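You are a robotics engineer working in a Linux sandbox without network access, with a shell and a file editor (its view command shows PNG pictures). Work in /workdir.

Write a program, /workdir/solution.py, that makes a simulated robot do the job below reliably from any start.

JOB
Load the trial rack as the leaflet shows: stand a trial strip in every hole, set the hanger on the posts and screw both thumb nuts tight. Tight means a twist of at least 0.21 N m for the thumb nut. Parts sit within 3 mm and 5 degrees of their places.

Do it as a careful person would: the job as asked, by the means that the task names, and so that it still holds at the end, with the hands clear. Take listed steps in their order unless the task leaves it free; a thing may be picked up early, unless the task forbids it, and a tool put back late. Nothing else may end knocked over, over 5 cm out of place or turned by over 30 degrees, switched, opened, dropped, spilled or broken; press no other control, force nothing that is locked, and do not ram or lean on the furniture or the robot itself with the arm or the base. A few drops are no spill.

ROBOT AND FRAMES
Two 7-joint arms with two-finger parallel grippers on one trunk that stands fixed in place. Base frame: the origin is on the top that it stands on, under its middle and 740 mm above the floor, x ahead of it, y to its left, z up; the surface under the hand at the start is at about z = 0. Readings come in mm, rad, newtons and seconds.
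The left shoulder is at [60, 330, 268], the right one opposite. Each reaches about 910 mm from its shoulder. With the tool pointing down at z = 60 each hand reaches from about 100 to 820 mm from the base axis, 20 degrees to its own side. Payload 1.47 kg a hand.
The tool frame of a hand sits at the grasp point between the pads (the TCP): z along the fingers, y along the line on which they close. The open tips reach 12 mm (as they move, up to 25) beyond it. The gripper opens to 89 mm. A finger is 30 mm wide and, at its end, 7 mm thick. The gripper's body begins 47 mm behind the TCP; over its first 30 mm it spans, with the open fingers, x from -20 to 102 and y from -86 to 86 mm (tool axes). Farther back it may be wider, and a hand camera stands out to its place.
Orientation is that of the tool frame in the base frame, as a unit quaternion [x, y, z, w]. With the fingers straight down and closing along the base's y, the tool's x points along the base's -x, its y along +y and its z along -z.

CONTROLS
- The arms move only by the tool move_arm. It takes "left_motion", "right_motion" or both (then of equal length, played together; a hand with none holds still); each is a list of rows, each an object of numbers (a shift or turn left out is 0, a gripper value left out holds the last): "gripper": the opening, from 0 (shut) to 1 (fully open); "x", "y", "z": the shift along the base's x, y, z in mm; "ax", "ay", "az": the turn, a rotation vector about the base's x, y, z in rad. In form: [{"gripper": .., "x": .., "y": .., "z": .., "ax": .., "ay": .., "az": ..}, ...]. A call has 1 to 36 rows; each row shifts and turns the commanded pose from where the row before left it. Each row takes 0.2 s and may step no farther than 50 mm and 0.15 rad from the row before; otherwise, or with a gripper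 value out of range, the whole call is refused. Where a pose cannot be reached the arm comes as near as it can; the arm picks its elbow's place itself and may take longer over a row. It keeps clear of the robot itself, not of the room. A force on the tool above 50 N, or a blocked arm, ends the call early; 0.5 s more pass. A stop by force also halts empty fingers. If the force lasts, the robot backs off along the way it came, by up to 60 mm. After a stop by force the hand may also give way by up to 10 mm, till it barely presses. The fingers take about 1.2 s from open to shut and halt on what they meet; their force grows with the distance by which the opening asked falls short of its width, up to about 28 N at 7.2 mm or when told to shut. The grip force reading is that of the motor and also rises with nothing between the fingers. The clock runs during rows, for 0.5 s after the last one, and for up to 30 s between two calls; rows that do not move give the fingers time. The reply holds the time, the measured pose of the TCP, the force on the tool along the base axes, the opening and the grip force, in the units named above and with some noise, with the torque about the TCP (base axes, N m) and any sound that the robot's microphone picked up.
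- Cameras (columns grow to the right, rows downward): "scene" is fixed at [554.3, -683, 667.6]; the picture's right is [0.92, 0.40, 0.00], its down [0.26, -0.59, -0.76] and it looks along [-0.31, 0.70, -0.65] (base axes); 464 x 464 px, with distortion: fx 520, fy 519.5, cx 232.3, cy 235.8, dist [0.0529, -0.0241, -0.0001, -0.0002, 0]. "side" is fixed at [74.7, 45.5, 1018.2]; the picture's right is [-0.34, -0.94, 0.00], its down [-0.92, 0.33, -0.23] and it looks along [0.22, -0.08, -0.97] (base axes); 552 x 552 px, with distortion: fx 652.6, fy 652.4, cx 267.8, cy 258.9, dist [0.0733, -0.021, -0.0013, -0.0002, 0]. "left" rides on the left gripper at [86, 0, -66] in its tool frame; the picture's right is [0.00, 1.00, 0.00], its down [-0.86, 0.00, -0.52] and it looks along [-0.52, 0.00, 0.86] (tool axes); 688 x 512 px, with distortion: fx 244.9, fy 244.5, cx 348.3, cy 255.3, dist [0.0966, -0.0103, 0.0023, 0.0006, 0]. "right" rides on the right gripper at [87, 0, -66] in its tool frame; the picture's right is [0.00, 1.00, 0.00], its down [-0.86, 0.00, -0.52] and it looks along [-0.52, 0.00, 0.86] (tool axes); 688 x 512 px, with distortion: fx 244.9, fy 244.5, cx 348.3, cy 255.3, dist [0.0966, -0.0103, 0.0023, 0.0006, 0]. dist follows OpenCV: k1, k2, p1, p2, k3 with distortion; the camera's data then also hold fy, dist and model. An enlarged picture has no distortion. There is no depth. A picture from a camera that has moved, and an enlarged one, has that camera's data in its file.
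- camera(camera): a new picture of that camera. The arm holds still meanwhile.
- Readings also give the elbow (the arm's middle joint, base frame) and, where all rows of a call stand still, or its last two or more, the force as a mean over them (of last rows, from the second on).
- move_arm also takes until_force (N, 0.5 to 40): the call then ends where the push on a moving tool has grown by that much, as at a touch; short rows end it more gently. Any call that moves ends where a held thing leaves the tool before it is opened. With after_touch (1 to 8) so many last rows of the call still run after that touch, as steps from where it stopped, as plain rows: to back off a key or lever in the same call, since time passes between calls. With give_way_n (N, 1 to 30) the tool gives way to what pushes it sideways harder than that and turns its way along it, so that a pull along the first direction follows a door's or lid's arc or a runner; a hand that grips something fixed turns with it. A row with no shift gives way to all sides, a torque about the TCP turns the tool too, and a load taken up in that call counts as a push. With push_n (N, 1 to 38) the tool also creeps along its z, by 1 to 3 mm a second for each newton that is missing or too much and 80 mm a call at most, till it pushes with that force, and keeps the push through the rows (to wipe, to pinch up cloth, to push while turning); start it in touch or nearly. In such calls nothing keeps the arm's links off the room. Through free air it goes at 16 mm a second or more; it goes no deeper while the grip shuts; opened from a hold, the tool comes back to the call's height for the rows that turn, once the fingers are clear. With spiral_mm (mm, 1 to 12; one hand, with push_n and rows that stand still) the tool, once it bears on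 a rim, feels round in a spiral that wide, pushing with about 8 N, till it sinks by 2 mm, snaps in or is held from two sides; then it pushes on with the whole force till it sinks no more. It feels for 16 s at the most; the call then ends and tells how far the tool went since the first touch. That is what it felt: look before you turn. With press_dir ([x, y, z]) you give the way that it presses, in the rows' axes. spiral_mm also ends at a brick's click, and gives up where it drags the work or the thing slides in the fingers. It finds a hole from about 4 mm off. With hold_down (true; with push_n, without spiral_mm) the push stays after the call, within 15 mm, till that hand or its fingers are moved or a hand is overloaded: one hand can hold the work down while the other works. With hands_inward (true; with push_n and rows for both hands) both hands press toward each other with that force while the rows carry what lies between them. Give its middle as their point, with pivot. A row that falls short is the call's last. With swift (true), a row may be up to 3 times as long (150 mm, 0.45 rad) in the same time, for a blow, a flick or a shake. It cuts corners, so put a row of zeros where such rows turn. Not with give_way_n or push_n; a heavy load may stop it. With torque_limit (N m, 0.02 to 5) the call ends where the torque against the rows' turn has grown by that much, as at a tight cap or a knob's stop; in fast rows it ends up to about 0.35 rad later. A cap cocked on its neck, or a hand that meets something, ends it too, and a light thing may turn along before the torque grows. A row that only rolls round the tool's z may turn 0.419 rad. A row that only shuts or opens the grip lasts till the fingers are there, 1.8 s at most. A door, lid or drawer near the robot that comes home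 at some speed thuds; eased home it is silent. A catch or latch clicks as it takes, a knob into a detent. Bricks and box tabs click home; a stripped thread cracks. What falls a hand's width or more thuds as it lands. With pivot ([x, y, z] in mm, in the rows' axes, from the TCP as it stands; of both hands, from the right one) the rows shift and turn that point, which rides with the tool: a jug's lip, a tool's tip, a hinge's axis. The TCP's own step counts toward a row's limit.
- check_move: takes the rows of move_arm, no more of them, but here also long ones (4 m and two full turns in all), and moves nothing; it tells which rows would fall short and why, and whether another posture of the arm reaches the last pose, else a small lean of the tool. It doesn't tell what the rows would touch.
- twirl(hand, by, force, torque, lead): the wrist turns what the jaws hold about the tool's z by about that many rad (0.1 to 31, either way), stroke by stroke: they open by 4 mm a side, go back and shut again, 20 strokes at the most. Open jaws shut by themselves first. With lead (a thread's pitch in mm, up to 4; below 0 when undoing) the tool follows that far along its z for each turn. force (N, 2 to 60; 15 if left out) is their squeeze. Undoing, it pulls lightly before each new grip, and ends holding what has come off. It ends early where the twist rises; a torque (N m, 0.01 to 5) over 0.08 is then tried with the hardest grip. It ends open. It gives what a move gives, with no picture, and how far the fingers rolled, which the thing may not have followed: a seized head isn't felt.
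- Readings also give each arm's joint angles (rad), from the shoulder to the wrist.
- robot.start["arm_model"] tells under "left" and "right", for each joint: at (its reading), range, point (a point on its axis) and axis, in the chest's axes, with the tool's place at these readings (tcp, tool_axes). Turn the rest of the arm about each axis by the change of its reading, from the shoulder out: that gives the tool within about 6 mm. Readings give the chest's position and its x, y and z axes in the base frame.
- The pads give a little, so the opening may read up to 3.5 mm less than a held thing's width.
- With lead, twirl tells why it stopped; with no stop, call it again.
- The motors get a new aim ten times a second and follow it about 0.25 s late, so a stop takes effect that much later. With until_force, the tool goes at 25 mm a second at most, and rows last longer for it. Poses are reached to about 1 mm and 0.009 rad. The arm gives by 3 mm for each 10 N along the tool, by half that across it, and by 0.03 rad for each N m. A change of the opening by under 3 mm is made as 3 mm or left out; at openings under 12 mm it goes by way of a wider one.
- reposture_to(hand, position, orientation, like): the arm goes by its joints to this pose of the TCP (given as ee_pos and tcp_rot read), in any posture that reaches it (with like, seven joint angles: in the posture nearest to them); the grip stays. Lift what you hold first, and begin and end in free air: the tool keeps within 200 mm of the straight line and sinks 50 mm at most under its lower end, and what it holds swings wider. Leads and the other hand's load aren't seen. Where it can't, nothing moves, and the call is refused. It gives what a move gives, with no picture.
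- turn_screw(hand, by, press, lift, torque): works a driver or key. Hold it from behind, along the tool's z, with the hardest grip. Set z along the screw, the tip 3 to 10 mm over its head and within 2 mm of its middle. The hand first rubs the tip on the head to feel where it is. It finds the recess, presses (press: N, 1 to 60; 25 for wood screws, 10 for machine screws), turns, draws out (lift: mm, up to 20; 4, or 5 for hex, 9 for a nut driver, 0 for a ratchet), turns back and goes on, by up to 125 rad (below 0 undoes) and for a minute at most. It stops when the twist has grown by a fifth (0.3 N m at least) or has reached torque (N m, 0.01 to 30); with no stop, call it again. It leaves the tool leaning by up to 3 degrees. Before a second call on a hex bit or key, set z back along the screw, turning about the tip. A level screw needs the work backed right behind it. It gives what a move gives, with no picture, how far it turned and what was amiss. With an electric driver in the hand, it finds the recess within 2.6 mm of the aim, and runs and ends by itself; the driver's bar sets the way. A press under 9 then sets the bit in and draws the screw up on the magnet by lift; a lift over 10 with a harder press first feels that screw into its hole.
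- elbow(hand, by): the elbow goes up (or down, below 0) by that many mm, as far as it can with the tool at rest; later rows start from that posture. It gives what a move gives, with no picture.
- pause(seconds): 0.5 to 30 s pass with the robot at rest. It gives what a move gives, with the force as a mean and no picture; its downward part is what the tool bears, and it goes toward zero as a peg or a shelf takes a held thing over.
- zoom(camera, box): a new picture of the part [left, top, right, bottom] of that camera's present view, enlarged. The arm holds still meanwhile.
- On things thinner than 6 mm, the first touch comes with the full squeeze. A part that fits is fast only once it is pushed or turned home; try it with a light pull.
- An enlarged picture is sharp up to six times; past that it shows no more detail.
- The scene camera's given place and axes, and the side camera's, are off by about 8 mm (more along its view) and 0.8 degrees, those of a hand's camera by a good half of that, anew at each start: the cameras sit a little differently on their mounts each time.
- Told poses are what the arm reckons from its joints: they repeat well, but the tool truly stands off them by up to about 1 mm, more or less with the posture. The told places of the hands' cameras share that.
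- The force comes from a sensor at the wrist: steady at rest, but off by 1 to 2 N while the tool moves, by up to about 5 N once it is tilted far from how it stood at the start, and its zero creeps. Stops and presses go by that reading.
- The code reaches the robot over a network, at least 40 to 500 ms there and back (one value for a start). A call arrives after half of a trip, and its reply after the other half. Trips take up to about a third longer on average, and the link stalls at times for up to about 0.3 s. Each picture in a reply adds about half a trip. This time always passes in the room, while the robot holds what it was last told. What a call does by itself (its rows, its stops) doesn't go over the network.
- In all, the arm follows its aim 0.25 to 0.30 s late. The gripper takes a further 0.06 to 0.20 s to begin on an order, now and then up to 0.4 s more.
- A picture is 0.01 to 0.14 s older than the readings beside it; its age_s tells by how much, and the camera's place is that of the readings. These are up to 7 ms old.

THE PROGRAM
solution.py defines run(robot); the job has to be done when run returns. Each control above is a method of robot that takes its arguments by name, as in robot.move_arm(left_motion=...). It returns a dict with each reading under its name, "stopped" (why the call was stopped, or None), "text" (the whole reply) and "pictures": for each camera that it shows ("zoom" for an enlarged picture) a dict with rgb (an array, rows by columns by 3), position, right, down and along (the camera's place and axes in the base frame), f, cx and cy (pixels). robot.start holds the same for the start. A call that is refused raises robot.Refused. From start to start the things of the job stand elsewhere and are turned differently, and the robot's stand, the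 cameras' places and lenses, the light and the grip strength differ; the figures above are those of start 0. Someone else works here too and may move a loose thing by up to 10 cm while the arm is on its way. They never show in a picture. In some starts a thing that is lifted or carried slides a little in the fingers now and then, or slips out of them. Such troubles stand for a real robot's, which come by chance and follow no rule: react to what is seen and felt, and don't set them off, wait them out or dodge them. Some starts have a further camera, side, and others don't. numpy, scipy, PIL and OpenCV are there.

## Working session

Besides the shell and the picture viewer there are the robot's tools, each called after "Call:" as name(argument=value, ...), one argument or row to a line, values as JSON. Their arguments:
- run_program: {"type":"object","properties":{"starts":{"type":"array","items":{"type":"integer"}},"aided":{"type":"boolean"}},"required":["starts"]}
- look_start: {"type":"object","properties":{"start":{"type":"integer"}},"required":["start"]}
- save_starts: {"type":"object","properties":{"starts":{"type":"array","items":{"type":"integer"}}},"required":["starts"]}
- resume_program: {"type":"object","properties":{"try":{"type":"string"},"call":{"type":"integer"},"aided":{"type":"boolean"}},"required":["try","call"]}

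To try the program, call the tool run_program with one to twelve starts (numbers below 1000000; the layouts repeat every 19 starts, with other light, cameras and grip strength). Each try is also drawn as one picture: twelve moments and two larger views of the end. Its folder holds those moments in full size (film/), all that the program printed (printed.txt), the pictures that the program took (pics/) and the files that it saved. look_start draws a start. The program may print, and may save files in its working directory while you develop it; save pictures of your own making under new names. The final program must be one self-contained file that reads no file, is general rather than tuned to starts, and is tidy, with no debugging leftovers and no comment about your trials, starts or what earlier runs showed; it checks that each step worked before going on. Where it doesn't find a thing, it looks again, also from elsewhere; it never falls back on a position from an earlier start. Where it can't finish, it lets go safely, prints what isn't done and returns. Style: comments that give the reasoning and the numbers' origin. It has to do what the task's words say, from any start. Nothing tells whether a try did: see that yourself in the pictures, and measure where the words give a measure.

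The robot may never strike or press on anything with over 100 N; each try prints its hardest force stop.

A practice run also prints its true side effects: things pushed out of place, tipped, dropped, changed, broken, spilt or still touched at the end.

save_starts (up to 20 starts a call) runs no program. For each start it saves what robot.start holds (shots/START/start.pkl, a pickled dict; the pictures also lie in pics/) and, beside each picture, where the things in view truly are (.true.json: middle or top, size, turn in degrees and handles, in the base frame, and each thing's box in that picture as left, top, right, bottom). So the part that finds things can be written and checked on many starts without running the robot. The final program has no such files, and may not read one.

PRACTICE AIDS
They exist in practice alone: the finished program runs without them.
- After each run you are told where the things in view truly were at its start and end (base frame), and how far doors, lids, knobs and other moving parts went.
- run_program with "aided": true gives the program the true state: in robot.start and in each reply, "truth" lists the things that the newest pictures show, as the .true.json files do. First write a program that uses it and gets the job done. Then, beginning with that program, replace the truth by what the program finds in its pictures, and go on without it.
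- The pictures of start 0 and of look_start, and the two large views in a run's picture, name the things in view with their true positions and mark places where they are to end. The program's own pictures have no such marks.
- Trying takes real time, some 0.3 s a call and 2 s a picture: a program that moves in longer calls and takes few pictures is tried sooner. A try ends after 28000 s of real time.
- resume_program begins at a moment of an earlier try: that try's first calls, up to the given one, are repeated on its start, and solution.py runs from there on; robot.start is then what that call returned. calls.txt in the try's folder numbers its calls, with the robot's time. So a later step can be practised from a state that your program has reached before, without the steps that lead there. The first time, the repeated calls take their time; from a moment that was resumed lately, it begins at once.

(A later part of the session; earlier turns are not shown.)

```bash
cd /workdir; cat src/room.py src/dev.py src/ed.py L.sh z.sh
```

```text
def block(x, y, z):
    """Points through a box that is given by its ranges."""
    axes = [np.linspace(low, high, int((high - low) / 20) + 2) for low, high in (x, y, z)]
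    return np.stack(np.meshgrid(*axes), axis=-1).reshape(-1, 3)


@cache
def hand_points(opening):
    """What the hand sweeps on its way in, in the tool frame: fingers, their links, body, camera,
    and the box opposite it. Measured in pictures that one hand took of the other."""
    finger = opening / 2 + 13
    return np.vstack([block((-15, 15), (-finger, finger), (-50, TIP)),
                      block((-6, 6), (-finger - 39, finger + 39), (-260, -40)),
                      block((-22, 30), (-52, 52), (-85, -50)),
                      block((-38, 38), (-52, 52), (-260, -85)),
                      block((40, 108), (-14, 14), (-260, -72)),
                      block((-56, -38), (-16, 16), (-260, -82))])


WRIST = block((40, 110), (-40, 40), (-260, -200))  # with x toward the shoulder


def outside_box(points, half_x, half_y, top):
    """The least distance of the points from a box that stands on the table."""
    x, y, z = points.T
    return np.maximum(np.maximum(np.abs(x) - half_x, np.abs(y) - half_y), z - top).min()


def triangulate(views):
    """The points in space whose surroundings look alike in two of the views."""
    sift, matcher = cv2.SIFT_create(), cv2.BFMatcher(crossCheck=True)
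    features = [sift.detectAndCompute(view.rgb.mean(axis=2).astype(np.uint8), None) for view in views]
    cameras = [view.lens @ np.c_[view.pose.axes, view.pose.local([0, 0, 0])] for view in views]
    for a, b in combinations(range(len(views)), 2):
        for match in matcher.match(features[a][1], features[b][1]):
            pixels = features[a][0][match.queryIdx].pt, features[b][0][match.trainIdx].pt
            point = cv2.triangulatePoints(cameras[a], cameras[b], *pixels)[:, 0]
            ray = cameras[a] @ point
            if apart(ray / ray[2], pixels[0]) < 2:
                yield point[:3] / point[3]


class Room:
    """What the hands have to keep clear of."""

    LEAFLET_TOP, LEAFLET_WIDTH = 285.0, 440.0
    LEAFLET_RUN = 1 / np.tan(np.radians(60))  # its face slopes at 60 degrees
    WALL = 380.0  # behind the rack, whose nest is screwed to the table

    def __init__(self):
        self.rack = None
        self.hanger = None  # where it was last seen or put
        self.rails = []     # the poses in which strips lay on their trays
        # The leaflet's foot as a line x(y) in the rack's frame, and the range of y in which print
        # was found. Until then it is taken to stand right behind the trays, and to have no end.
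        self.foot, self.printed = [0.0, 125.0], [np.inf, -np.inf]

    def measure_leaflet(self, views):
        x, y, z = self.rack.local(np.reshape(list(triangulate(views)), (-1, 3))).T
        z = z + PLATE_Z
        feet = x - z * self.LEAFLET_RUN
        likely = (z > 25) & (z < self.LEAFLET_TOP) & (feet > 60) & (feet < 350) & (np.abs(y) < 330)
        y, feet = y[likely], feet[likely]
        if len(feet) > 25:
            line = least_squares(lambda line: soften(np.polyval(line, y) - feet, 3), [0, np.median(feet)])
            printed = np.sort(y[np.abs(line.fun) < 3])
            if len(printed) > 20:
                self.foot, self.printed = line.x, printed[[1, -2]]

    def before_leaflet(self, points):
        """How far they are in front of the plane of its face."""
        x, y, z = self.rack.local(points).T
        ahead = np.polyval(self.foot, y) + (z + PLATE_Z) * self.LEAFLET_RUN - x
        return ahead / np.hypot(1, self.LEAFLET_RUN)

    def before_wall(self, points):
        return self.WALL - self.rack.local(points)[:, 0].max()

    def is_print(self, view, point):
        """Whether the line of sight to that point meets the leaflet, which pictures every part."""
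        near, far = self.before_leaflet([view.pose.at, point])
        _, y, _ = self.rack.local((point * near - view.pose.at * far) / (near - far))
        return near > 0 > far and self.printed[0] < y < self.printed[1]

    def gap(self, points, target):
        """How far points that reach for the target stay from nest, rack, wall, mast, arm bases,
        hanger and leaflet."""
        at_rack = self.rack.local(points) + PLATE_Z * UP
        gaps = [outside_box(at_rack, 48, 125, 25), outside_box(at_rack, 31, 105, PLATE_Z),
                outside_box(at_rack, 24, 105, STUD_Z), self.before_wall(points),
                outside_box(points, 55, 42, 115), outside_box(points, 20, 20, np.inf),
                np.hypot(points[:, 0] - 60, np.abs(points[:, 1]) - 330).min() - 55]
        if self.hanger and apart(self.hanger.at, target) > 10:
            at_hanger = self.hanger.local(points)
            gaps += [outside_box(at_hanger, 55, 8, 35), outside_box(at_hanger, 10, 21, HOOK_HEIGHT)]
        right, left = self.printed[1] - self.LEAFLET_WIDTH, self.printed[0] + self.LEAFLET_WIDTH
        (_, y, z), aside = at_rack.T, self.rack.local(target)[1]
        if self.before_leaflet(target) < 0:  # so it lies beside the leaflet, perhaps only 45 mm off
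            right, left = (right, min(left, aside - 45)) if aside > 0 else (max(right, aside + 45), left)
        leaflet = np.max([self.before_leaflet(points), z - self.LEAFLET_TOP, right - y, y - left], axis=0)
        return min(*gaps, leaflet.min())

    def rail_gap(self, points):
        """The same, roughly, for the trays' rails, which run 26 mm to either side of the middle
        of a strip."""
        low = points[points[:, 2] < points[:, 2].min() + 30]
        folded = [np.c_[np.abs(strip.local(low)[:, :2]) - [26, 0], low[:, 2]] for strip in self.rails]
        return outside_box(np.vstack(folded), 3, 45, 13) if folded else np.inf

    def safe_height(self, arm, goal):
        """At which the fingers, and what hangs from them, clear posts and hook; behind the rack,
        the leaflet too."""
        tops = [STUD_Z, HOOK_HEIGHT + (self.hanger.at[2] if self.hanger else 0)]
        ends = [pose([0, 0, -back]) for pose in (arm.pose, goal) for back in (0, 150)]
        if self.rack and self.rack.local(ends)[:, 0].max() > self.foot[1] - 50:
            tops.append(self.LEAFLET_TOP)
        hang = arm.held(arm.shape.outline[:, :3])[:, 2].max() if arm.held else 0
        return max(tops) + max(hang, TIP) + 25

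    def contains(self, point):
        """Whether it is within this workplace."""
        return apart(point, self.rack.at) < 520 and point[0] > 0 and self.before_wall([point]) > 0

    def is_loose(self, part):
        x, y, _ = np.abs(self.rack.local(part.at))
        return self.contains(part.at) and (x > 31 or y > 105)


# ---------------- development wrapper
import pickle,sys,traceback,builtins,time
np.set_printoptions(precision=2,suppress=True,linewidth=250)
def log(*a):
    with open('log.txt','a') as f: builtins.print(*a,file=f)
def print(*a): log('PRINT',*a); builtins.print('[%d]'%N[0],*a)
six=lambda p:np.r_[p.at,p.rot.as_rotvec(degrees=True)]
N=[0]; PICS=[]; TRUTH={}; JOB=[]
def where():
    f=sys._getframe(2); o=[]
    while f and f.f_code.co_name not in('run','attempt'): o.append(f.f_code.co_name); f=f.f_back
    return '<'.join(x for x in o if x not in('play','w'))
class Proxy:
    def __init__(s,r): s.r=r; s.start=r.start; s.Refused=r.Refused; s.seen=set(); s.last=r.start; s.note(r.start,True)
    def note(s,r,quiet=False):
        for t in r.get('truth',[]):
            k=(t['name'],tuple(t['centre']),t['yaw'],t['tilt'])
            if k not in s.seen and not quiet: log('      T',*k)
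            s.seen.add(k)
    def __getattr__(s,k):
        def call(**kw):
            w=where()
            try: r=getattr(s.r,k)(**kw)
            except Exception as e: log('EXC',k,w,e); raise
            N[0]+=1
            h=kw['hand'] if 'hand' in kw else 'left' if 'left_motion' in kw or kw.get('camera')=='left' else 'right' if 'right_motion' in kw or 'camera' in kw else sys._getframe(1).f_locals['self'].name
            if k=='zoom':
                a=[a for a in JOB[0].arms if a.name==h][0]
                PICS.append(dict({q:v for q,v in r['pictures']['zoom'].items() if q!='rgb'},n=N[0],cam=h,tag=w,mount=six(a.mount),tool=six(a.pose),held=a.held and six(a.held),rack=a.rack and six(a.rack),truth=r.get('truth'))); log(N[0],'ZOOM',len(PICS)-1,h,w); s.note(r)
            elif k=='check_move': log(N[0],'check',h,r['text'][:170].replace('\n',' ') if 'fall short' in r['text'] else 'ok')
            else:
                P=Pose(r[h+'_ee_pos'],Rot.from_quat(r[h+'_tcp_rot'])); f,l=facing_and_lean(P)
                ex=[x for x in r['text'].split('\n') if x and not x.startswith(('left','right','chest','clock','stopped','truth','head'))]
                log(N[0],'%.0f'%r['clock'],h[0].upper(),w,P.at,'%.1f'%f,l.round(1),'F',*r[h+'_ft_force'],'Tz',r[h+'_wrist_torque'][2],'op',r[h+'_opening'],'q','%.1f,%.1f,%.1f'%tuple(np.array(r[h+'_joint angles'])[[0,2,6]]),'el',*np.round(r[h+'_elbow']).astype(int),'STOP '+r['stopped'][:(70 if 'force on the tool changed' in r['stopped'] else 300)] if r['stopped'] else '',*ex)
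            return r
        return call
_fit=Shape.fit
def fit(s,views,guess,*a,**k):
    p,q=_fit(s,views,guess,*a,**k)
    if 'best' not in where(): log('      fit',s.name,p.at,'yaw %.1f'%p.yaw,'d',six(guess.inverse()*p),'share %.2f'%q)
    return p,q
Shape.fit=fit
_best=best
def best(fits):
    F=sorted(fits,key=lambda f:-f[1]); p,q=F[0]; o=[f for f in F if angle(f[0].axes[2],p.axes[2])>20][:1]
    log('      best',p.at,'yaw %.1f tilt %.1f to %.0f share %.2f'%(p.yaw,angle(p.axes[2],UP),heading(p.axes[2]),q),*['next %.0f %.2f'%(angle(a.axes[2],UP),b) for a,b in o])
    return p,q
_init=Job.__init__
def init(s,r): _init(s,r); JOB.append(s)
Job.__init__=init
_nl=Job.note_leads
def nl(s,shape,*a):
    r=_nl(s,shape,*a); log('      leads',shape.name,[l.at.round().astype(int).tolist() for l in s.leads[shape]],s.room.foot); return r
Job.note_leads=nl
_run=run
def run(robot):
    t0=time.time()
    try: (globals().get('test') or _run)(Proxy(robot))
    except Exception: print(traceback.format_exc()[-900:])
    finally: pickle.dump(PICS,open('log.pkl','wb')); builtins.print('real %.0f s'%(time.time()-t0))
def sub(f,old,new):
    s=open(f).read(); assert s.count(old)==1,(f,s.count(old),old[:60]); open(f,'w').write(s.replace(old,new))
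def between(f,a,b,new):
    s=open(f).read(); i=s.index(a); j=s.index(b,i+1) if b else len(s); open(f,'w').write(s[:i]+new+s[j:])
L(){ awk -v a=$2 -v b=$3 '$1 ~ /^[0-9]+$/{n=$1} n>=a&&n<=b' /workdir/runs/$1/log.txt | grep -v "rest<\|straighten\|raise_elbow\|<park\|check .* ok\| 60.0) " | sed 's/ q [-0-9.,]* el [-0-9 ]*/ /; s/Tz [-0-9.]* //; s/<pick_up<[a-z_]*//; s/STOP stopped in row \([0-9]*\) ([a-z ]*): the force on the tool changed.*/TOUCH/; s/  */ /g' | cut -c1-${4:-260}; }
#!/bin/bash
# z.sh cols width run:idx ...
c=$1; w=$2; shift 2; fs=""
for a in "$@"; do r=${a%%:*}; for i in $(echo ${a##*:} | tr , ' '); do fs="$fs $(ls -v /workdir/runs/$r/pics/*zoom.png | sed -n "$((i+1))p")"; done; done
python3 /workdir/mont.py /workdir/v/m1.png $c $w $fs
```

```bash
cd /workdir; sed -n 1,330p src/job.py
```

```text
def leaning(at, facing, slant, way=0):
    """A tool pose that leans by `slant` toward the heading `way`, counted from the camera's side."""
    return tool_pose(at, facing, slant * about_z(facing + way).apply([0, 1, 0])[:2])


def backed(pose, distance):
    """The tool pose drawn back along the fingers."""
    return pose * Pose([0, 0, -distance])


def overhead(pose, z):
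    """The tool pose drawn back to that height, with its lean eased to 25 degrees."""
    facing, lean = facing_and_lean(pose)
    steep = tool_pose(pose.at, facing, lean * 25 / max(25, np.linalg.norm(lean)))
    return backed(steep, (pose.at[2] - z) / steep.axes[2, 2])


def angle(a, b):
    return np.degrees(np.arccos(np.clip(np.dot(a, b), -1, 1)))


# The ways to grip each part, as (cost, tool pose). A degree of lean costs about 1.
def strip_grips(strip):
    """Across its middle, with the fingertips 5 mm below it."""
    for turn, (slant, way) in product((0, 180), [(0, 0), *product(range(10, 31, 5), (0, 90, 180, 270))]):
        yield slant, backed(leaning(strip.at, strip.yaw + turn, slant, way), 18)


def hanger_grips(hanger):
    """By the square collar under the hook."""
    for turn, slant in product((90, 270), range(-30, 31, 5)):
        yield abs(slant), backed(leaning(hanger(68 * UP), hanger.yaw + turn, slant), 17)


def nut_grips(nut):
    """Across the wheel, as nearly along its axis as can be. The more the hand leans, the nearer
    the nut is to the fingers' lower corner, which keeps that corner off the table. Beside a wall
    the fingers, which are wider than the nut, can shift away from it."""
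    axis = nut.axes[2]
    for facing in heading(axis) + np.arange(0, 360, 15):
        ahead, across, _ = about_z(facing).as_matrix().T
        for slant, shift in product(NUT_SLANTS, (0, 8, -8)):
            if abs(across @ axis) < 0.3 and (abs(slant) <= 20 or not shift):
                pose = leaning(nut.at + shift * ahead, facing, slant)
                cost = angle(axis, -pose.axes[2]) + abs(shift) + 100 * abs(across @ axis)
                cost += 20 * (not fits_post(pose.axes @ axis))
                yield cost, pose * Pose([-slant / 5, 0, -20 - abs(slant) / 20])


def fits_post(axis):
    """Whether a nut with that axis in the tool frame can go straight onto a post. There the hand
    can lean 25 degrees toward its camera, but only 10 the other way, toward the hook."""
    return axis[2] < 0 and -0.45 < axis[0] < 0.2 and abs(axis[1]) < 0.1


NUT_SLANTS = (-40, -30, -20, -10, 0, 10, 15, 20, 25, 30, 40)  # beyond 45 the camera meets the table
NUT_ATTITUDES = [Rot.identity(), FINGERS_DOWN,
                 *Rot.from_euler("yz", list(product((35, 90, 145), range(0, 360, 60))), degrees=True)]

# height: of the part's frame where it is expected to lie. size: the radius that a picture of it
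# needs. hover: the last look is from so far above the grip. opening: before the grip.
# widths: the openings that show a good grip.
Pick = namedtuple("Pick", "grips height size hover opening widths")
PICKS = {STRIP: Pick(strip_grips, 10, 65, 55, 15, (3.3, 6.5)),
         HANGER: Pick(hanger_grips, 3, 125, 85, 40, (14, 18)),
         NUT: Pick(nut_grips, 9, 35, 55, 40, (24, 30))}

# Rounds of TCP places (x, y, z) and facings for the left hand; mirrored for the right.
LOOKOUTS = [[(290, 420, 330, 90), (290, 170, 330, 90)],
            [(500, 330, 330, 90), (470, 110, 330, 90), (190, 110, 330, 90)],
            [(290, 420, 290, 0), (290, 230, 290, 0), (290, 60, 290, 0)]]


def viewpoints(target, cameras):
    """(cost, tool pose) for looking at the target from each (cost, camera place). A camera looks
    toward its fingers, and 54 degrees to either side."""
    for (cost, camera), turn in product(cameras, (0, 45, -45)):
        yield cost + abs(turn) / 15, tool_pose(camera, heading(camera - target) + turn) * Pose([-86, 0, 66])


def same_part(a, b):
    """Strips lie about 34 mm apart in their trays."""
    return np.all(np.abs(a.local(b.at)[:2]) < [25, 14])


class Worker:
    """Gets about, finds parts and picks them up. One arm works while the other is parked."""

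    def __init__(self, robot):
        self.robot = robot
        readings = dict(robot.start)
        self.arms = [Arm(robot, name, readings) for name in ("left", "right")]
        self.room = Room()
        self.leads = {shape: [] for shape in PICKS}  # rough poses of parts, yet to be checked
        self.failed_grips = []
        self.source = None  # the tool's pose when it gripped the present part

    def other(self, arm):
        return self.arms[arm is self.arms[0]]

    def holder(self):
        return next((arm for arm in self.arms if arm.held), None)

    def nearest_arm(self, point):
        arm = min(self.arms, key=lambda arm: apart(arm.pose.at, point))
        self.park(self.other(arm))
        return arm

    # ---- getting about

    def route(self, arm, goal):
        """Out along the fingers, across and in."""
        if apart(arm.pose.at, goal.at) < 5:
            return [goal]
        safe = self.room.safe_height(arm, goal)
        return [overhead(pose, safe) for pose in (arm.pose, goal)
                if pose.at[2] < safe - 10 and pose.axes[2, 2] < -0.5] + [goal]

    def travel(self, arm, goal, opening=None):
        arm.move(*self.route(arm, goal), opening=opening)
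        arm.raise_elbow()

    def park(self, *arms):
        for arm in arms:
            home = tool_pose([290, arm.side * 420, 330], arm.side * 90)
            if np.linalg.norm(arm.pose.at - home.at) > 30:
                self.travel(arm, home)
                arm.straighten()

    def retire(self):
        """Parks what can be parked, the higher hand first."""
        for arm in sorted(self.arms, key=lambda arm: -arm.pose.at[2]):
            with suppress(Retry, self.robot.Refused):
                self.park(arm)

    def choose(self, options, target, opening, arms):
        """The best (arm, tool pose) of the (cost, tool pose) options, or None. Costs are added for
        a narrow gap, for rolling the hand, and for a wrist that is far from the shoulder or, under
        212 mm, too near it to keep the elbow up."""
        ranked = []
        for (cost, pose), arm in product(options, arms):
            facing, lean = facing_and_lean(pose)
            wrist = backed(pose, 250).at
            roll, radius = abs(wrap(facing - arm.bearing(pose.at))), apart(wrist, arm.shoulder)
            can_roll = self.room.before_wall([overhead(pose, z).at for z in (300, 550)]) > 110
            if roll > 168 or not 155 < radius < 750 or not can_roll:
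                continue
            inward = tool_pose(pose.at, arm.bearing(wrist) + 180, lean)
            gap = self.room.gap(np.vstack([pose(hand_points(opening)), inward(WRIST)]), target)
            if gap > -5:  # the boxes are generous, and the hand goes down by feel
                cost += np.interp(gap, (-5, 0, 10, 25), (150, 60, 12, 0))
                cost += (roll + abs(wrap(facing - arm.side * 90))) / 60
                cost += np.interp(radius, (155, 205, 212, 750), (90, 45, 0, 36))
                ranked.append((cost, arm, pose))
        for _, arm, pose in sorted(ranked, key=lambda option: option[0])[:40]:
            self.park(self.other(arm))
            if arm.can_reach(*self.route(arm, pose), opening=opening):
                return arm, pose
        return None

    # ---- finding things

    def overviews(self, lookouts):
        """Yields the arm, a whole picture and the middle of the ground in it for each lookout."""
        for arm in self.arms:
            self.park(self.other(arm))
            for x, y, z, facing in lookouts:
                pose = tool_pose([x, arm.side * y, z], arm.side * facing)
                self.travel(arm, pose, FULL_OPENING)
                yield arm, arm.look(), pose([-30, 0, z])

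    def survey(self):
        """Finds the rack, calibrates both cameras on its holes and notes what else is in view."""
        self.park(*self.arms)
        overviews = []
        for lookouts in LOOKOUTS:
            overviews = list(self.overviews(lookouts))[::-1] + overviews
            self.room.rack = next((rack for _, view, middle in overviews for rack in
                                   RACK.spot(view, Pose(middle + PLATE_Z * UP), 250)), None)
            if self.room.rack:
                break
        else:
            raise GiveUp("the rack was not found")
        for arm in self.arms[::-1]:
            self.calibrate(arm)
        for arm, view, _ in overviews:
            view.pose = view.told * arm.mount
        self.room.measure_leaflet([view for _, view, _ in overviews])
        for shape in PICKS:
            self.note_leads(shape, overviews)

    def calibrate(self, arm):
        """Turning the hand shows the camera's offset; moving it about shows its slant."""
        self.park(self.other(arm))
        views, racks = [], []
        for facing, y, z in ((-90, 0, 190), (0, -70, 190), (0, 70, 190), (0, 0, 330),
                             (90, 0, 330), (90, -20, 190)):
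            above = self.room.rack([0, arm.side * y, z - PLATE_Z])
            self.travel(arm, tool_pose(above, arm.side * facing), FULL_OPENING)
            view = arm.look(self.room.rack.at, 100)
            for rough in RACK.spot(view, Pose(self.room.rack.at), 35)[:1]:
                rack, share = RACK.fit([view], rough, (5, 5, 8, 1, 1, 2))
                if share > RACK.least:
                    views.append(view)
                    racks.append(rack)
        if len(views) < 4:
            raise Retry("the rack's holes did not show clearly")
        arm.mount, arm.rack = calibrate(views, racks)
        self.room.rack = arm.rack

    def note_leads(self, shape, overviews):
        leads = self.leads[shape] = []
        for _, view, middle in overviews:
            for rough in shape.spot(view, Pose(middle + PICKS[shape].height * UP), 330):
                if (self.room.is_loose(rough) and not self.room.is_print(view, rough.at)
                        and not any(same_part(lead, rough) for lead in leads)):
                    leads.append(rough)
        if shape is STRIP:  # tray by tray, freeing the far end first
            leads.sort(key=lambda lead: (lead.at[1] > self.room.rack.at[1], -lead.at[0]))
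        else:
            leads.sort(key=lambda lead: apart(lead.at, self.room.rack.at))
        leads.sort(key=lambda lead: self.room.before_leaflet(lead.at) < 0)  # these may still be print
        if shape is HANGER and leads:
            self.room.hanger = leads[0]

    def look_at(self, target, radius, cameras, arms):
        """A picture from the best of the (cost, camera place) options with a free line of sight,
        and the arm that took it; None if there is none."""
        cameras = [(cost, place) for cost, place in cameras if self.room.contains(place)
                   and self.room.gap(np.linspace(target, place, 30)[2:], target) > 12]
        choice = self.choose(viewpoints(target, cameras), target, FULL_OPENING, arms)
        if not choice:
            return None
        arm, pose = choice
        self.travel(arm, pose, FULL_OPENING)
        return arm, arm.look(target, radius)

    def inspect(self, shape, lead):
        """The exact pose of the part nearest to the lead, or None. Glare can spoil a picture, so
        up to three places are tried, well apart and higher than the leaflet. It takes two slanting
        views to tell which way up a nut lies."""
        pick, arms, views = PICKS[shape], self.arms, []
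        needed, aside, attitudes, tilt = ((2, 255, NUT_ATTITUDES, 40) if shape is NUT
                                          else (1, 85, [Rot.identity()], 0))
        cameras = [(abs(radius - aside) / 10, lead.at_height(400).at + offset)
                   for radius in (85, 170, 255) for offset in ring(radius, 12)]
        while len(views) < 3 and (taken := self.look_at(lead.at, pick.size + 60, cameras, arms)):
            arm, view = taken
            arms, views = [arm], [view] + views
            cameras = [(cost, place) for cost, place in cameras if apart(place, view.pose.at) > 220]
            found = shape.spot(view, Pose(lead.at), 120) if len(views) >= needed else []
            found = [rough for rough in found if not self.room.is_print(view, rough.at)]
            for rough in sorted(found, key=lambda pose: apart(pose.at, lead.at)):
                part, share = best(shape.fit(views[:needed], Pose(rough.at, rough.rot * attitude),
                                             (10, 10, 10, tilt, tilt, 3)) for attitude in attitudes)
                # The part's picture on the leaflet would not fit near the table's height.
                if share > shape.least and abs(part.at[2] - 12) < 22 and self.room.is_loose(part):
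                    return self.find_hook(arm, part) if shape is HANGER else levelled(part)
        return None

    def find_hook(self, arm, hanger):
        """The hanger's pose with y toward the hook's open side. Seen along the plate, the
        black wire passes 10 mm beside the stem on one side, and on the other is the gap."""
        self.room.hanger = hanger
        cameras = [(abs(x) / 20, hanger([x, 0, 92 + 1.4 * abs(x)])) for x in (140, -140, 220, -220)]
        taken = self.look_at(hanger(92 * UP), 40, cameras, [arm])
        _, view = taken or self.look_at(hanger(92 * UP), 40, cameras, self.arms) or (None, None)
        if not view:
            return None
        probes = [[(0, side * y, z) for y, z in ((8, 90), (10, 92), (11, 93))] for side in (1, -1)]
        gap, wire = view.sample(dark, hanger(probes)).mean(axis=1)
        return hanger * Pose([0, 0, 0], about_z(180 if gap > wire else 0))

    def parts(self, shape):
        """Yields the parts found at the leads, with new leads from ever more lookouts. A part
        stays the first lead while it is worked on, since after a slip it tends to lie near there."""
        for lookouts in [()] + LOOKOUTS:
            if lookouts:
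                self.note_leads(shape, self.overviews(lookouts))
            while leads := self.leads[shape]:
                if part := self.inspect(shape, leads.pop(0)):
                    leads[:] = [part] + [lead for lead in leads if not same_part(part, lead)]
                    yield part
                    leads.pop(0)

    # ---- picking up

    def choose_grip(self, shape, part):
        """Grips like those that failed here cost more, and so do a nut's close to a tray's rail."""
        pick, options = PICKS[shape], []
        for cost, pose in pick.grips(part):
            for old in self.failed_grips:
                if apart(pose.at, old.at) < 20:
                    x, y, z = np.sum(pose.axes * old.axes, axis=1)
                    cost += 20 * (max(x, 0) ** 16 + y ** 16 + z ** 16)
            if shape is NUT:
                cost += np.interp(self.room.rail_gap(pose(hand_points(pick.opening))), (0, 10), (30, 0))
            options.append((cost, pose))
        return self.choose(options, part.at, pick.opening, self.arms)

    def pick_up(self, shape):
        """Finds such a part and grips it, unless one is in hand; returns the arm."""
        if self.holder():
            return self.holder()
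        for part in self.parts(shape):
            if choice := self.choose_grip(shape, part):
                break
        else:
            raise GiveUp(f"no {shape.name} was found that could be picked up")
        pick, (arm, goal) = PICKS[shape], choice
        grip = part.inverse() * goal
        self.travel(arm, overhead(goal, self.room.safe_height(arm, goal)), pick.opening)
        self.reach_in(arm, goal, pick.hover)
        part, share = shape.fit([arm.look(part.at, pick.size)], part, (3, 3, 3, 0, 0, 2 * (shape is not NUT)))
        if share < shape.least:
            self.failed_grips.append(goal)
            raise Retry(f"the {shape.name} is not where it was seen")
        # A tray's rails are 46 mm apart and a finger is 30 wide, so it lands on one when the
        # strip lies off centre. Where no shift helps, the fingertips are on the table.
        for shift in (0, 5, -5, 0) if shape is STRIP else (0,):
            goal = part * Pose([shift, 0, 0]) * grip
            arm.move(backed(goal, pick.hover - 5))
            if self.reach_in(arm, goal, 0) < 3:
                break
        if not pick.widths[0] < arm.grip(0) < pick.widths[1]:
            arm.grip(pick.opening)
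            self.failed_grips.append(goal)
            raise Retry(f"the {shape.name} was not gripped squarely")
```

```bash
cd /workdir; sed -n 331,800p src/job.py
```

```text
        # The pads centre the part and square it up.
        arm.held = Pose(arm.pose.local(part.at) * [1, 0, 1], grip.rot.inv())
        arm.shape, self.source = shape, goal
        if shape is STRIP and part.at[2] > 10:
            self.room.rails.append(part)
        return arm

    def reach_in(self, arm, goal, hover):
        """Goes gently to a grip, or to above it; returns by how much the hand fell short."""
        short = arm.feel(backed(goal, hover))
        if short > 8:
            self.failed_grips.append(goal)
            raise Retry("the hand met something on its way down")
        return short

    def set_down(self, arm, pose):
        """Lowers the held part at that tool pose until it touches, and lets go."""
        self.park(self.other(arm))
        self.travel(arm, overhead(pose, self.room.safe_height(arm, pose)))
        self.reach_in(arm, pose.moved(20 * UP), 0)
        arm.sink(pose.at[2] - 12, 1)
        arm.grip(arm.read("opening") + 12)
        self.park(arm)

    def put_back(self):
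        """Lets go of the part in hand, if any, where it was picked up."""
        if arm := self.holder():
            pose = self.source
            if arm.shape is HANGING:
                pose = tool_pose(pose.at + 65 * UP, arm.bearing(pose.at))
            self.set_down(arm, pose)

    def turn_over(self, arm):
        """Sets a nut that had fallen over down in front of the rack, as nearly upright as the hand
        can. Leaning one way to grip and the other to let go turns it by 80 degrees: from its back
        to its side, or from there to where it rights itself."""
        spots = self.room.rack(np.array([(x, y, 14 - PLATE_Z) for x in (-130, -170) for y in (0, 70, -70)]))
        spots = [spot for spot in spots if all(apart(spot, lead.at) > 70 for lead in self.leads[NUT][1:])]
        poses = [leaning(spot, facing, slant) * Pose(-arm.held.at)
                 for spot, facing, slant in product(spots, range(0, 360, 20), NUT_SLANTS)]
        options = [(3 * angle((pose * arm.held).axes[2], UP), pose) for pose in poses]
        choice = self.choose(options, self.room.rack([-130, 0, 0]), PICKS[NUT].opening, [arm])
        if not choice:
            raise Retry("there was no room to turn the nut over")
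        self.leads[NUT][0] = Pose(choice[1](arm.held.at))
        self.set_down(*choice)


def levelled(part):
    """A part that seems tilted by under 10 degrees lies flat, on one face or the other."""
    axis = part.axes[2] * np.sign(part.axes[2, 2])
    return Pose(part.at, Rot.from_rotvec(np.cross(axis, UP)) * part.rot) if angle(axis, UP) < 10 else part


def hanging(end, tilt):
    """Tool-frame pose of a strip that hangs with its end there, tilted toward the camera."""
    straight = Rot.from_matrix([[0, 0, 1], [0, -1, 0], [1, 0, 0]])
    return Pose(end, Rot.from_euler("y", tilt, degrees=True) * straight) * Pose([-81, 0, 0])


def hanger_place(rack, z):
    """The hanger over the posts, its underside at that height and its hook open to the
    side of the seven strips."""
    return rack * Pose([0, 0, z + HANGER.thickness - PLATE_Z], about_z(90))


def stud_top(rack, end):
    return rack([0, end * POST_Y, STUD_Z - PLATE_Z])


def free_arc(arm, end):
    """The longest clockwise run of facings over the post at that end in which the camera stays
    50 degrees from the hook, and the wrist 20 degrees from its stop."""
    outward = arm.bearing(stud_top(arm.rack, end))
    hook = wrap(arm.rack.yaw - end * 90 - outward)
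    return max(outward + np.array([(155, hook + 50), (hook - 50, -155)]),
               key=lambda arc: arc[0] - arc[1])


class Job(Worker):
    """The steps of the leaflet, each with a check that it is done."""

    def __init__(self, robot):
        super().__init__(robot)
        self.twists = {1: 0.0, -1: 0.0}  # the most that the nut at each end has borne

    def seat(self, arm, sight, depth, enough):
        """Lowers the held part into or onto its place, by `depth` or `enough` at least.

        `sight` takes how much higher than expected the last touch came, looks, and returns the
        tool pose that puts the part just at the mouth, and the part's leading point in the tool.
        After a miss the hand lifts off and tries a little to the side."""
        early = 0.0
        offsets = np.vstack([np.zeros((2, 3)), ring(0.8, 6), ring(1.6, 10)])
        for number, offset in enumerate(offsets):
            if number % 4 == 0 or abs(early) > 0.8:
                mouth, point = sight(early)
            level = mouth.at[2]
            arm.move(mouth.moved(offset).at_height(arm.pose.at[2]))
            if not arm.sink(level + 7, 5):
                arm.settle(point, mouth(point) + offset)
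                if not arm.sink(level - 4, 1):
                    arm.sink(level - depth - 2, 2)
            sunk = level - arm.pose.at[2]
            if sunk > enough:
                return
            early = -sunk if sunk < 4 else 0.0
            arm.move(arm.pose.at_height(level + early + 12))
        raise Retry(f"the {arm.shape.name} did not go into place")

    def hand_over(self, giver):
        """A strip lies flat and has to stand, so one hand turns it upright and the other takes
        its top end from above. Returns the arm that then holds it."""
        taker, side = self.other(giver), giver.side
        ahead = np.sign(giver.held.axes[0, 0])  # the end at the camera's side goes down
        lying = Pose([330, side * 190, 250], about_z(side * ahead * 90))
        standing = Pose(lying.at, Rot.from_euler("x", -side * 90, degrees=True) * lying.rot)
        self.park(taker)
        giver.move(*self.route(giver, lying * giver.held.inverse()), standing * giver.held.inverse())
        top = giver.pose(giver.held([-ahead * 45, 0, -1]))
        pose = tool_pose(top + taker.rack.at - giver.rack.at + (TIP - 18) * UP, -side * 90)
        self.travel(taker, backed(pose, 45), 22)
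        short = taker.feel(pose)
        low, high = PICKS[STRIP].widths
        if not low < taker.grip(0) < high:
            taker.grip(22)
            taker.move(backed(pose, 45))
            raise Retry("the second hand missed the strip")
        taker.held, taker.shape = hanging([1, 0, TIP + 72 + short], 0), HANGING
        giver.grip(PICKS[STRIP].opening)
        taker.move(pose.moved([0, -side * 100, 0]))
        return taker

    def stand_strip(self, hole):
        arm = self.pick_up(STRIP)
        if arm.shape is STRIP:
            arm = self.hand_over(arm)
        self.park(self.other(arm))
        facing = arm.rack.yaw + arm.side * 90

        def sight(early):
            # Over the rack's centre line the strip's end shows against bare plate.
            camera = (arm.camera_in_tool * arm.mount).at
            backdrop = arm.rack([0, arm.side * np.clip(arm.side * hole[1] - 32, -45, 26), 0])
            end = arm.held([81, 0, 0])
            self.travel(arm, tool_pose(backdrop, facing) * Pose(-end - 0.38 * (end - camera)))
            view = arm.look(arm.pose(end + [15, 0, 0]), 50)
            arm.refind_rack(view)
            seen, share = HANGING.fit([view], arm.pose * arm.held, (2, 2, 0, 0, 0, 0))
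            if share < 0.75:
                raise Retry("the strip's end did not show clearly")
            # The picture gives the line of sight to the end, and the length its place on it.
            ray = arm.pose.local(seen([81, 0, 0])) - camera
            end = camera + ray * (end[2] + early - camera[2]) / ray[2]
            tilt = np.degrees(np.arctan2(end[0] - 1, end[2] - TIP + 9))
            tilt -= np.clip(tilt, -1.5, 1.5)  # that much may be the handover's sideways error
            arm.held = hanging(end, tilt)
            end = arm.held([81, 0, -1])
            upright = Pose([0, 0, 0], Rot.from_euler("y", -tilt, degrees=True))
            return tool_pose(arm.rack(hole), facing) * upright * Pose(-end), end

        self.seat(arm, sight, STRIP_DEPTH, 38)
        self.leads[STRIP].pop(0)
        arm.grip(12.5)
        arm.move(arm.pose.at_height(200))

    def strip_stands(self, hole):
        """Above a filled hole the colour steps by 1.3 or more within a millimetre. The blurred
        image of a neighbour on the shiny plate makes 0.7 at most."""
        arm = self.nearest_arm(self.room.rack.at)
        self.travel(arm, tool_pose(arm.rack(hole + 140 * UP), arm.rack.yaw + arm.side * 90))
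        view = arm.look(arm.rack(hole), 60)
        probes = hole + np.array([[(x, 0, z) for x in np.arange(-5, 5.1, 0.25)] for z in range(14, 30)])
        rows = view.sample(colour, arm.rack(probes))
        return np.median(np.linalg.norm(rows[:, 4:] - rows[:, :-4], axis=2).max(axis=1)) > 1.0

    def set_hanger(self):
        arm = self.pick_up(HANGER)
        self.room.hanger = None

        def sight(_):
            self.travel(arm, hanger_place(arm.rack, STUD_Z + 25) * arm.held.inverse())
            view = arm.look(arm.pose(arm.held.at), 100)
            arm.refind_rack(view)
            arm.refind_held(view, (3, 3, 3, 1, 1, 2))
            return hanger_place(arm.rack, STUD_Z) * arm.held.inverse(), arm.held.at

        self.seat(arm, sight, STUD_Z - SHOULDER_Z, 15)
        self.leads[HANGER].pop(0)
        self.room.hanger = hanger_place(arm.rack, SHOULDER_Z)
        arm.grip(36)

    def hanger_sits(self):
        arm = self.nearest_arm(self.room.rack.at)
        place = hanger_place(arm.rack, SHOULDER_Z)
        facing = arm.rack.yaw + (0 if abs(arm.pose.yaw) < 90 else 180)
        self.travel(arm, tool_pose(place(180 * UP), facing) * Pose([50, 0, 0]))
        view = arm.look(place.at - 20 * UP, 100)
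        seen, share = HANGER.fit([view], place, (2, 2, 3, 0, 2, 1))
        if share < 0.35 or np.linalg.norm(seen.at - place.at) > 4:
            return False
        self.room.hanger = place
        return True

    def start_nut(self, end):
        arm = self.pick_up(NUT)
        if not fits_post(arm.held.axes[2]):
            self.turn_over(arm)
            raise Retry("the nut had to be set down for a better grip")
        facing = np.mean(free_arc(arm, end))

        def sight(_):
            # A little short of the stud, so that the same picture shows both.
            level = Pose([0, 0, 0], arm.held.rot.inv())
            rot = about_z(facing - level.yaw) * level.rot
            stud = Pose(stud_top(arm.rack, end), about_z(facing + 180))
            self.travel(arm, Pose(stud([12, 0, 22]), rot) * Pose(-arm.held([0, 0, -7])))
            view = arm.look(stud([6, 0, 18]), 50)
            arm.refind_held(view, (2, 2, 2, 0, 0, 0))
            seen, share = STUD.fit([view], stud, (2, 2, 0, 0, 0, 0))
            bore = arm.held([0, 0, -7])
            # The nut's rounded rim makes it look half a millimetre farther off than it is.
            return Pose((seen if share > 0.7 else stud)([0.45, -0.15, 0]), rot) * Pose(-bore), bore

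        self.seat(arm, sight, 9, 6)
        self.leads[NUT].pop(0)
        arm.grip(37)

    def find_nut(self, end):
        """The pose of the nut on the post at that end, or None. The arm from the other side
        looks, because it has the longer stroke for turning that nut."""
        arm = self.arms[end > 0]
        self.park(self.other(arm))
        stud = stud_top(arm.rack, end)
        self.travel(arm, tool_pose(stud + 80 * UP, np.mean(free_arc(arm, end))), 37)
        nut, share = NUT.fit([arm.look(stud, 35)], Pose(stud - 5 * UP), (2, 2, 3, 0, 0, 0))
        return nut if share > NUT.least and apart(nut.at, stud) < 4 else None

    def tighten(self, end):
        arm = self.arms[end > 0]
        nut = self.find_nut(end)
        if not nut:
            raise Retry("the nut did not show on its post")
        first, last = free_arc(arm, end)
        goal = tool_pose(nut.at, first).at_height(SHOULDER_Z + TIP + 7)
        arm.move(backed(goal, 35))
        if arm.feel(goal) > 3:
            raise Retry("the fingers did not go round the nut")
        arm.settle([0, 0, TIP], nut.at)
        for _ in range(int(10 * 360 / (first - last))):
            arm.grip(0)
            snug = arm.turn(last - first, 0.15, torque_limit=0.1)
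            arm.grip(37)
            arm.turn((first - arm.pose.yaw + 20) % 360 - 20, 0.4)
            if snug:
                break
        arm.rest()
        zero = arm.read("wrist_torque")[2]
        arm.grip(0)
        for step in range(30):
            arm.turn(-4, 0.03)
            twist = arm.read("wrist_torque")[2] - zero
            self.twists[end] = max(self.twists[end], twist)
            if twist > 0.33 or (step > 8 and twist < 0.08):
                break
        arm.grip(37)

    def nut_tight(self, end):
        if self.twists[end] < 0.27:
            return False
        nut = self.find_nut(end) or self.find_nut(end)
        if not nut or nut.at[2] > SHOULDER_Z + HANGER.thickness + 7 + 3:
            raise GiveUp("the nut is tight, but it was not seen down on the hanger")
        return True

    def attempt(self, step, done, *arguments):
        """Repeats the step until it is seen to be done. A part that fails twice is gripped anew."""
        for number in range(13):
            try:
                if number and not self.holder() and done(*arguments):
                    return
                if number % 2 == 0:
                    self.put_back()
                if number < 12:
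                    step(*arguments)
            except (Retry, self.robot.Refused) as trouble:
                print(f"Trying again: {trouble}.")
                self.retire()
        raise GiveUp("it failed again and again")


def run(robot):
    job = Job(robot)
    steps = [("finding the rack", job.survey, lambda: all(arm.rack for arm in job.arms))]
    steps += [(f"strip {number}", job.stand_strip, job.strip_stands, hole)
              for number, hole in enumerate(HOLES, 1)]
    steps += [("the hanger", job.set_hanger, job.hanger_sits)]
    for name, end in (("left", 1), ("right", -1)):
        steps += [(f"putting on the {name} nut", job.start_nut, job.find_nut, end),
                  (f"tightening the {name} nut", job.tighten, job.nut_tight, end)]
    try:
        while steps:
            job.attempt(*steps[0][1:])
            steps.pop(0)
        print("Done: the rack is loaded and both nuts are tight.")
    except GiveUp as reason:
        print(f"Stopped, because {reason}. Not done: {', '.join(step[0] for step in steps)}.")
    with suppress(Retry, robot.Refused):
        job.put_back()
    job.retire()
```

```bash
cd /workdir/src; cat ds.py c15.py c16.py inj.py t9.py; ls ../runs | tail -30; df -h /workdir | tail -1
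```

```text
import glob,pickle,os,time
D=os.path.dirname(os.path.abspath(__file__))
exec(open(D+'/main.py').read() if os.path.exists(D+'/main.py') else ''.join(open(D+'/'+f).read() for f in('core.py','vis.py','shp.py')))
np.set_printoptions(precision=2,suppress=True,linewidth=170)
I=Pose([0,0,0])
def load(pat='../runs/01[67]_start*'):
    for d in sorted(glob.glob(pat)):
        L,T=pickle.load(open(d+'/log.pkl','rb'))[:2]; yield int(d.split('start')[1]),L,T
def tile(ims,cols,out):
    h=max(i.shape[0] for i in ims); w=max(i.shape[1] for i in ims); rows=-(-len(ims)//cols)
    W=np.zeros((rows*h,cols*w,3),np.uint8)
    for k,i in enumerate(ims):
        i=np.nan_to_num(i).clip(0,255).astype(np.uint8); i=i if i.ndim==3 else np.dstack([i]*3)
        W[k//cols*h:k//cols*h+i.shape[0],k%cols*w:k%cols*w+i.shape[1]]=i
    cv2.imwrite(out,W[...,::-1])
def patch(v,pose,hx,hy,res,tint=None):
    x,y=np.meshgrid(np.arange(-hx,hx,res),np.arange(hy,-hy,-res)); return v.sample(tint or(lambda r:r),pose(np.dstack([x,y,0*x])))
six=lambda p:np.r_[p.at,p.rot.as_rotvec(degrees=True)]
def views(run):
    """dev: list of (meta, View) of a run with the dev wrapper"""
    d='/workdir/runs/'+run; L=pickle.load(open(d+'/log.pkl','rb'))
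    fs=sorted(glob.glob(d+'/pics/*zoom.png'),key=lambda f:int(os.path.basename(f).split('_')[0]))
    for m,f in zip(L,fs[len(fs)-len(L):]): m['file']=f
    return L
def view(m):
    return View(dict(m,rgb=cv2.imread(m['file'])[...,::-1]),nudge(m['mount']))
def proj(v,P):
    r=v.pose.local(P)@v.lens.T; return r[...,:2]/r[...,2:]
def draw(im,v,P,c=(0,255,0),k=1):
    for p in np.reshape(proj(v,P),(-1,2)): cv2.circle(im,tuple(int(round((x+.5)*k-.5)) for x in p),1,c,-1)
from ds import *
from c12 import show
def crop(v,p,S,r=22,n=400):
    c=proj(v,p.at); k=n/2/(v.lens[0,0]*r/v.pose.local(p.at)[2])
    im=cv2.warpAffine(v.rgb,np.array([[k,0,n/2-k*c[0]],[0,k,n/2-k*c[1]]]),(n,n)).astype(np.uint8)
    for q in proj(v,p(S.contour(p.local(v.pose.at),False)[0])): cv2.circle(im,tuple((n/2+k*(q-c)).round().astype(int).tolist()),1,(255,0,0),-1)
    e=S.edges(v,p,1); ok=np.abs(edge_misses(v.pose,p,e))<0.6
    for q in proj(v,p(e[0][ok])): cv2.circle(im,tuple((n/2+k*(q-c)).round().astype(int).tolist()),2,(0,255,255),-1)
    return im
if __name__=='__main__':
    ims=[]
    L=views('031_start139')
    for m in [m for m in L if 'sight<seat<start_nut' in m['tag']][:3]:
        v=view(m); rack=nudge(m['rack']); tool=nudge(m['tool']); e=np.sign(rack.local(tool.at)[1])
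        stud=Pose(rack([0,e*93,70]),about_z(tool.yaw+180)); p,s=STUD.fit([v],stud,(2,2,0,0,0,0)); print(stud.local(p.at),s); ims+=[crop(v,p,STUD,16)]
    ims+=[cv2.resize(v.rgb,(400,300))]
    L=views('031_start150')
    for i in (93,95,96,97):
        m=L[i]; v=view(m); rack=nudge(m['rack']); p,s=NUT.fit([v],Pose(rack([0,-93,65])),(2,2,3,0,0,0)); print(p.at,s); ims+=[crop(v,p,NUT)]
    tile(ims,4,'../v/m1.png')
from c15 import *
import sys
def data():
    for d in sorted(glob.glob('../runs/02[3-9]_*')+glob.glob('../runs/03*_*')):
        try: L=views(d[8:]); seen=set()
        except Exception: continue
        for m in L:
            if not isinstance(m,dict) or 'sight<seat<start_nut' not in m.get('tag','') or m.get('rack') is None: continue
            rack=nudge(m['rack']); tool=nudge(m['tool']); e=np.sign(rack.local(tool.at)[1])
            if (e,m['cam']) in seen: continue
            seen.add((e,m['cam'])); yield d[8:].replace('_start','/'),m,Pose(rack([0,e*93,70]),about_z(facing_and_lean(tool)[0]+180))
if __name__=='__main__':
    D=list(data()); print(len(D)); D=list({(n.split('/')[1],m['cam'],round(s.at[1]/100)):(n,m,s) for n,m,s in D}.values()); print(len(D)); pickle.dump([(n,m,six(s)) for n,m,s in D],open('studs.pkl','wb'))
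    ims=[]
    for n,m,s in D[-70:]:
        v=view(m); p,q=STUD.fit([v],s,(2,2,0,0,0,0)); c=proj(v,p([0,0,-4])); k=80/(v.lens[0,0]*10/v.pose.local(p.at)[2])
        im=cv2.warpAffine(v.rgb,np.array([[k,0,80-k*c[0]],[0,k,80-k*c[1]]]),(160,160)).astype(np.uint8); cv2.putText(im,n+' %.2f'%q,(0,10),0,.4,(255,255,0)); ims.append(im)
    tile(ims,10,'../v/m1.png')
DROPS={}; RNG=[None]
_play=Arm.play
def play(s,rows,**k):
    w=where()
    if s.held and DROPS.get(s.shape,0)>0 and len(rows)>8 and not k and ('sight' in w or 'hand_over' in w):
        DROPS[s.shape]-=1; n=int(RNG[0].integers(1,len(rows)-2))
        rows[n]['gripper']=(s.read('opening')+14)/FULL_OPENING; held,s.held=s.held,None
        _play(s,rows[:n+2]); _play(s,[{'gripper':0}]); [s.rest() for _ in range(4)]; s.held=held
        print('DROP',s.shape.name,n,'of',len(rows),s.pose.at.round()); s.check_hold()
    return _play(s,rows,**k)
Arm.play=play
def begin(robot):
    RNG[0]=np.random.default_rng(int(robot.start['pictures']['left']['rgb'].sum()))
    job = Job(robot); job.attempt(job.survey, lambda: True); return job
def test(robot):
    job=begin(robot)
    job.room.rails=list(job.leads[STRIP])
    try:
        job.attempt(job.stand_strip, job.strip_stands, HOLES[0])
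        job.attempt(job.set_hanger, job.hanger_sits)
        for end in (1,-1):
            DROPS[NUT]=1
            job.attempt(job.start_nut, job.find_nut, end)
    except GiveUp as e: print('GIVEUP',e)
    job.retire()
029_start122
029_start123
029_start130
029_start95
029_start97
029_start98
030_start122
030_start123
030_start125
030_start130
030_start131
030_start77
030_start83
030_start86
030_start89
030_start95
030_start97
030_start98
031_start133
031_start134
031_start135
031_start136
031_start137
031_start138
031_start139
031_start141
031_start142
031_start146
031_start149
031_start150
/dev/vda        252G  5.7G   76G   8% /
```

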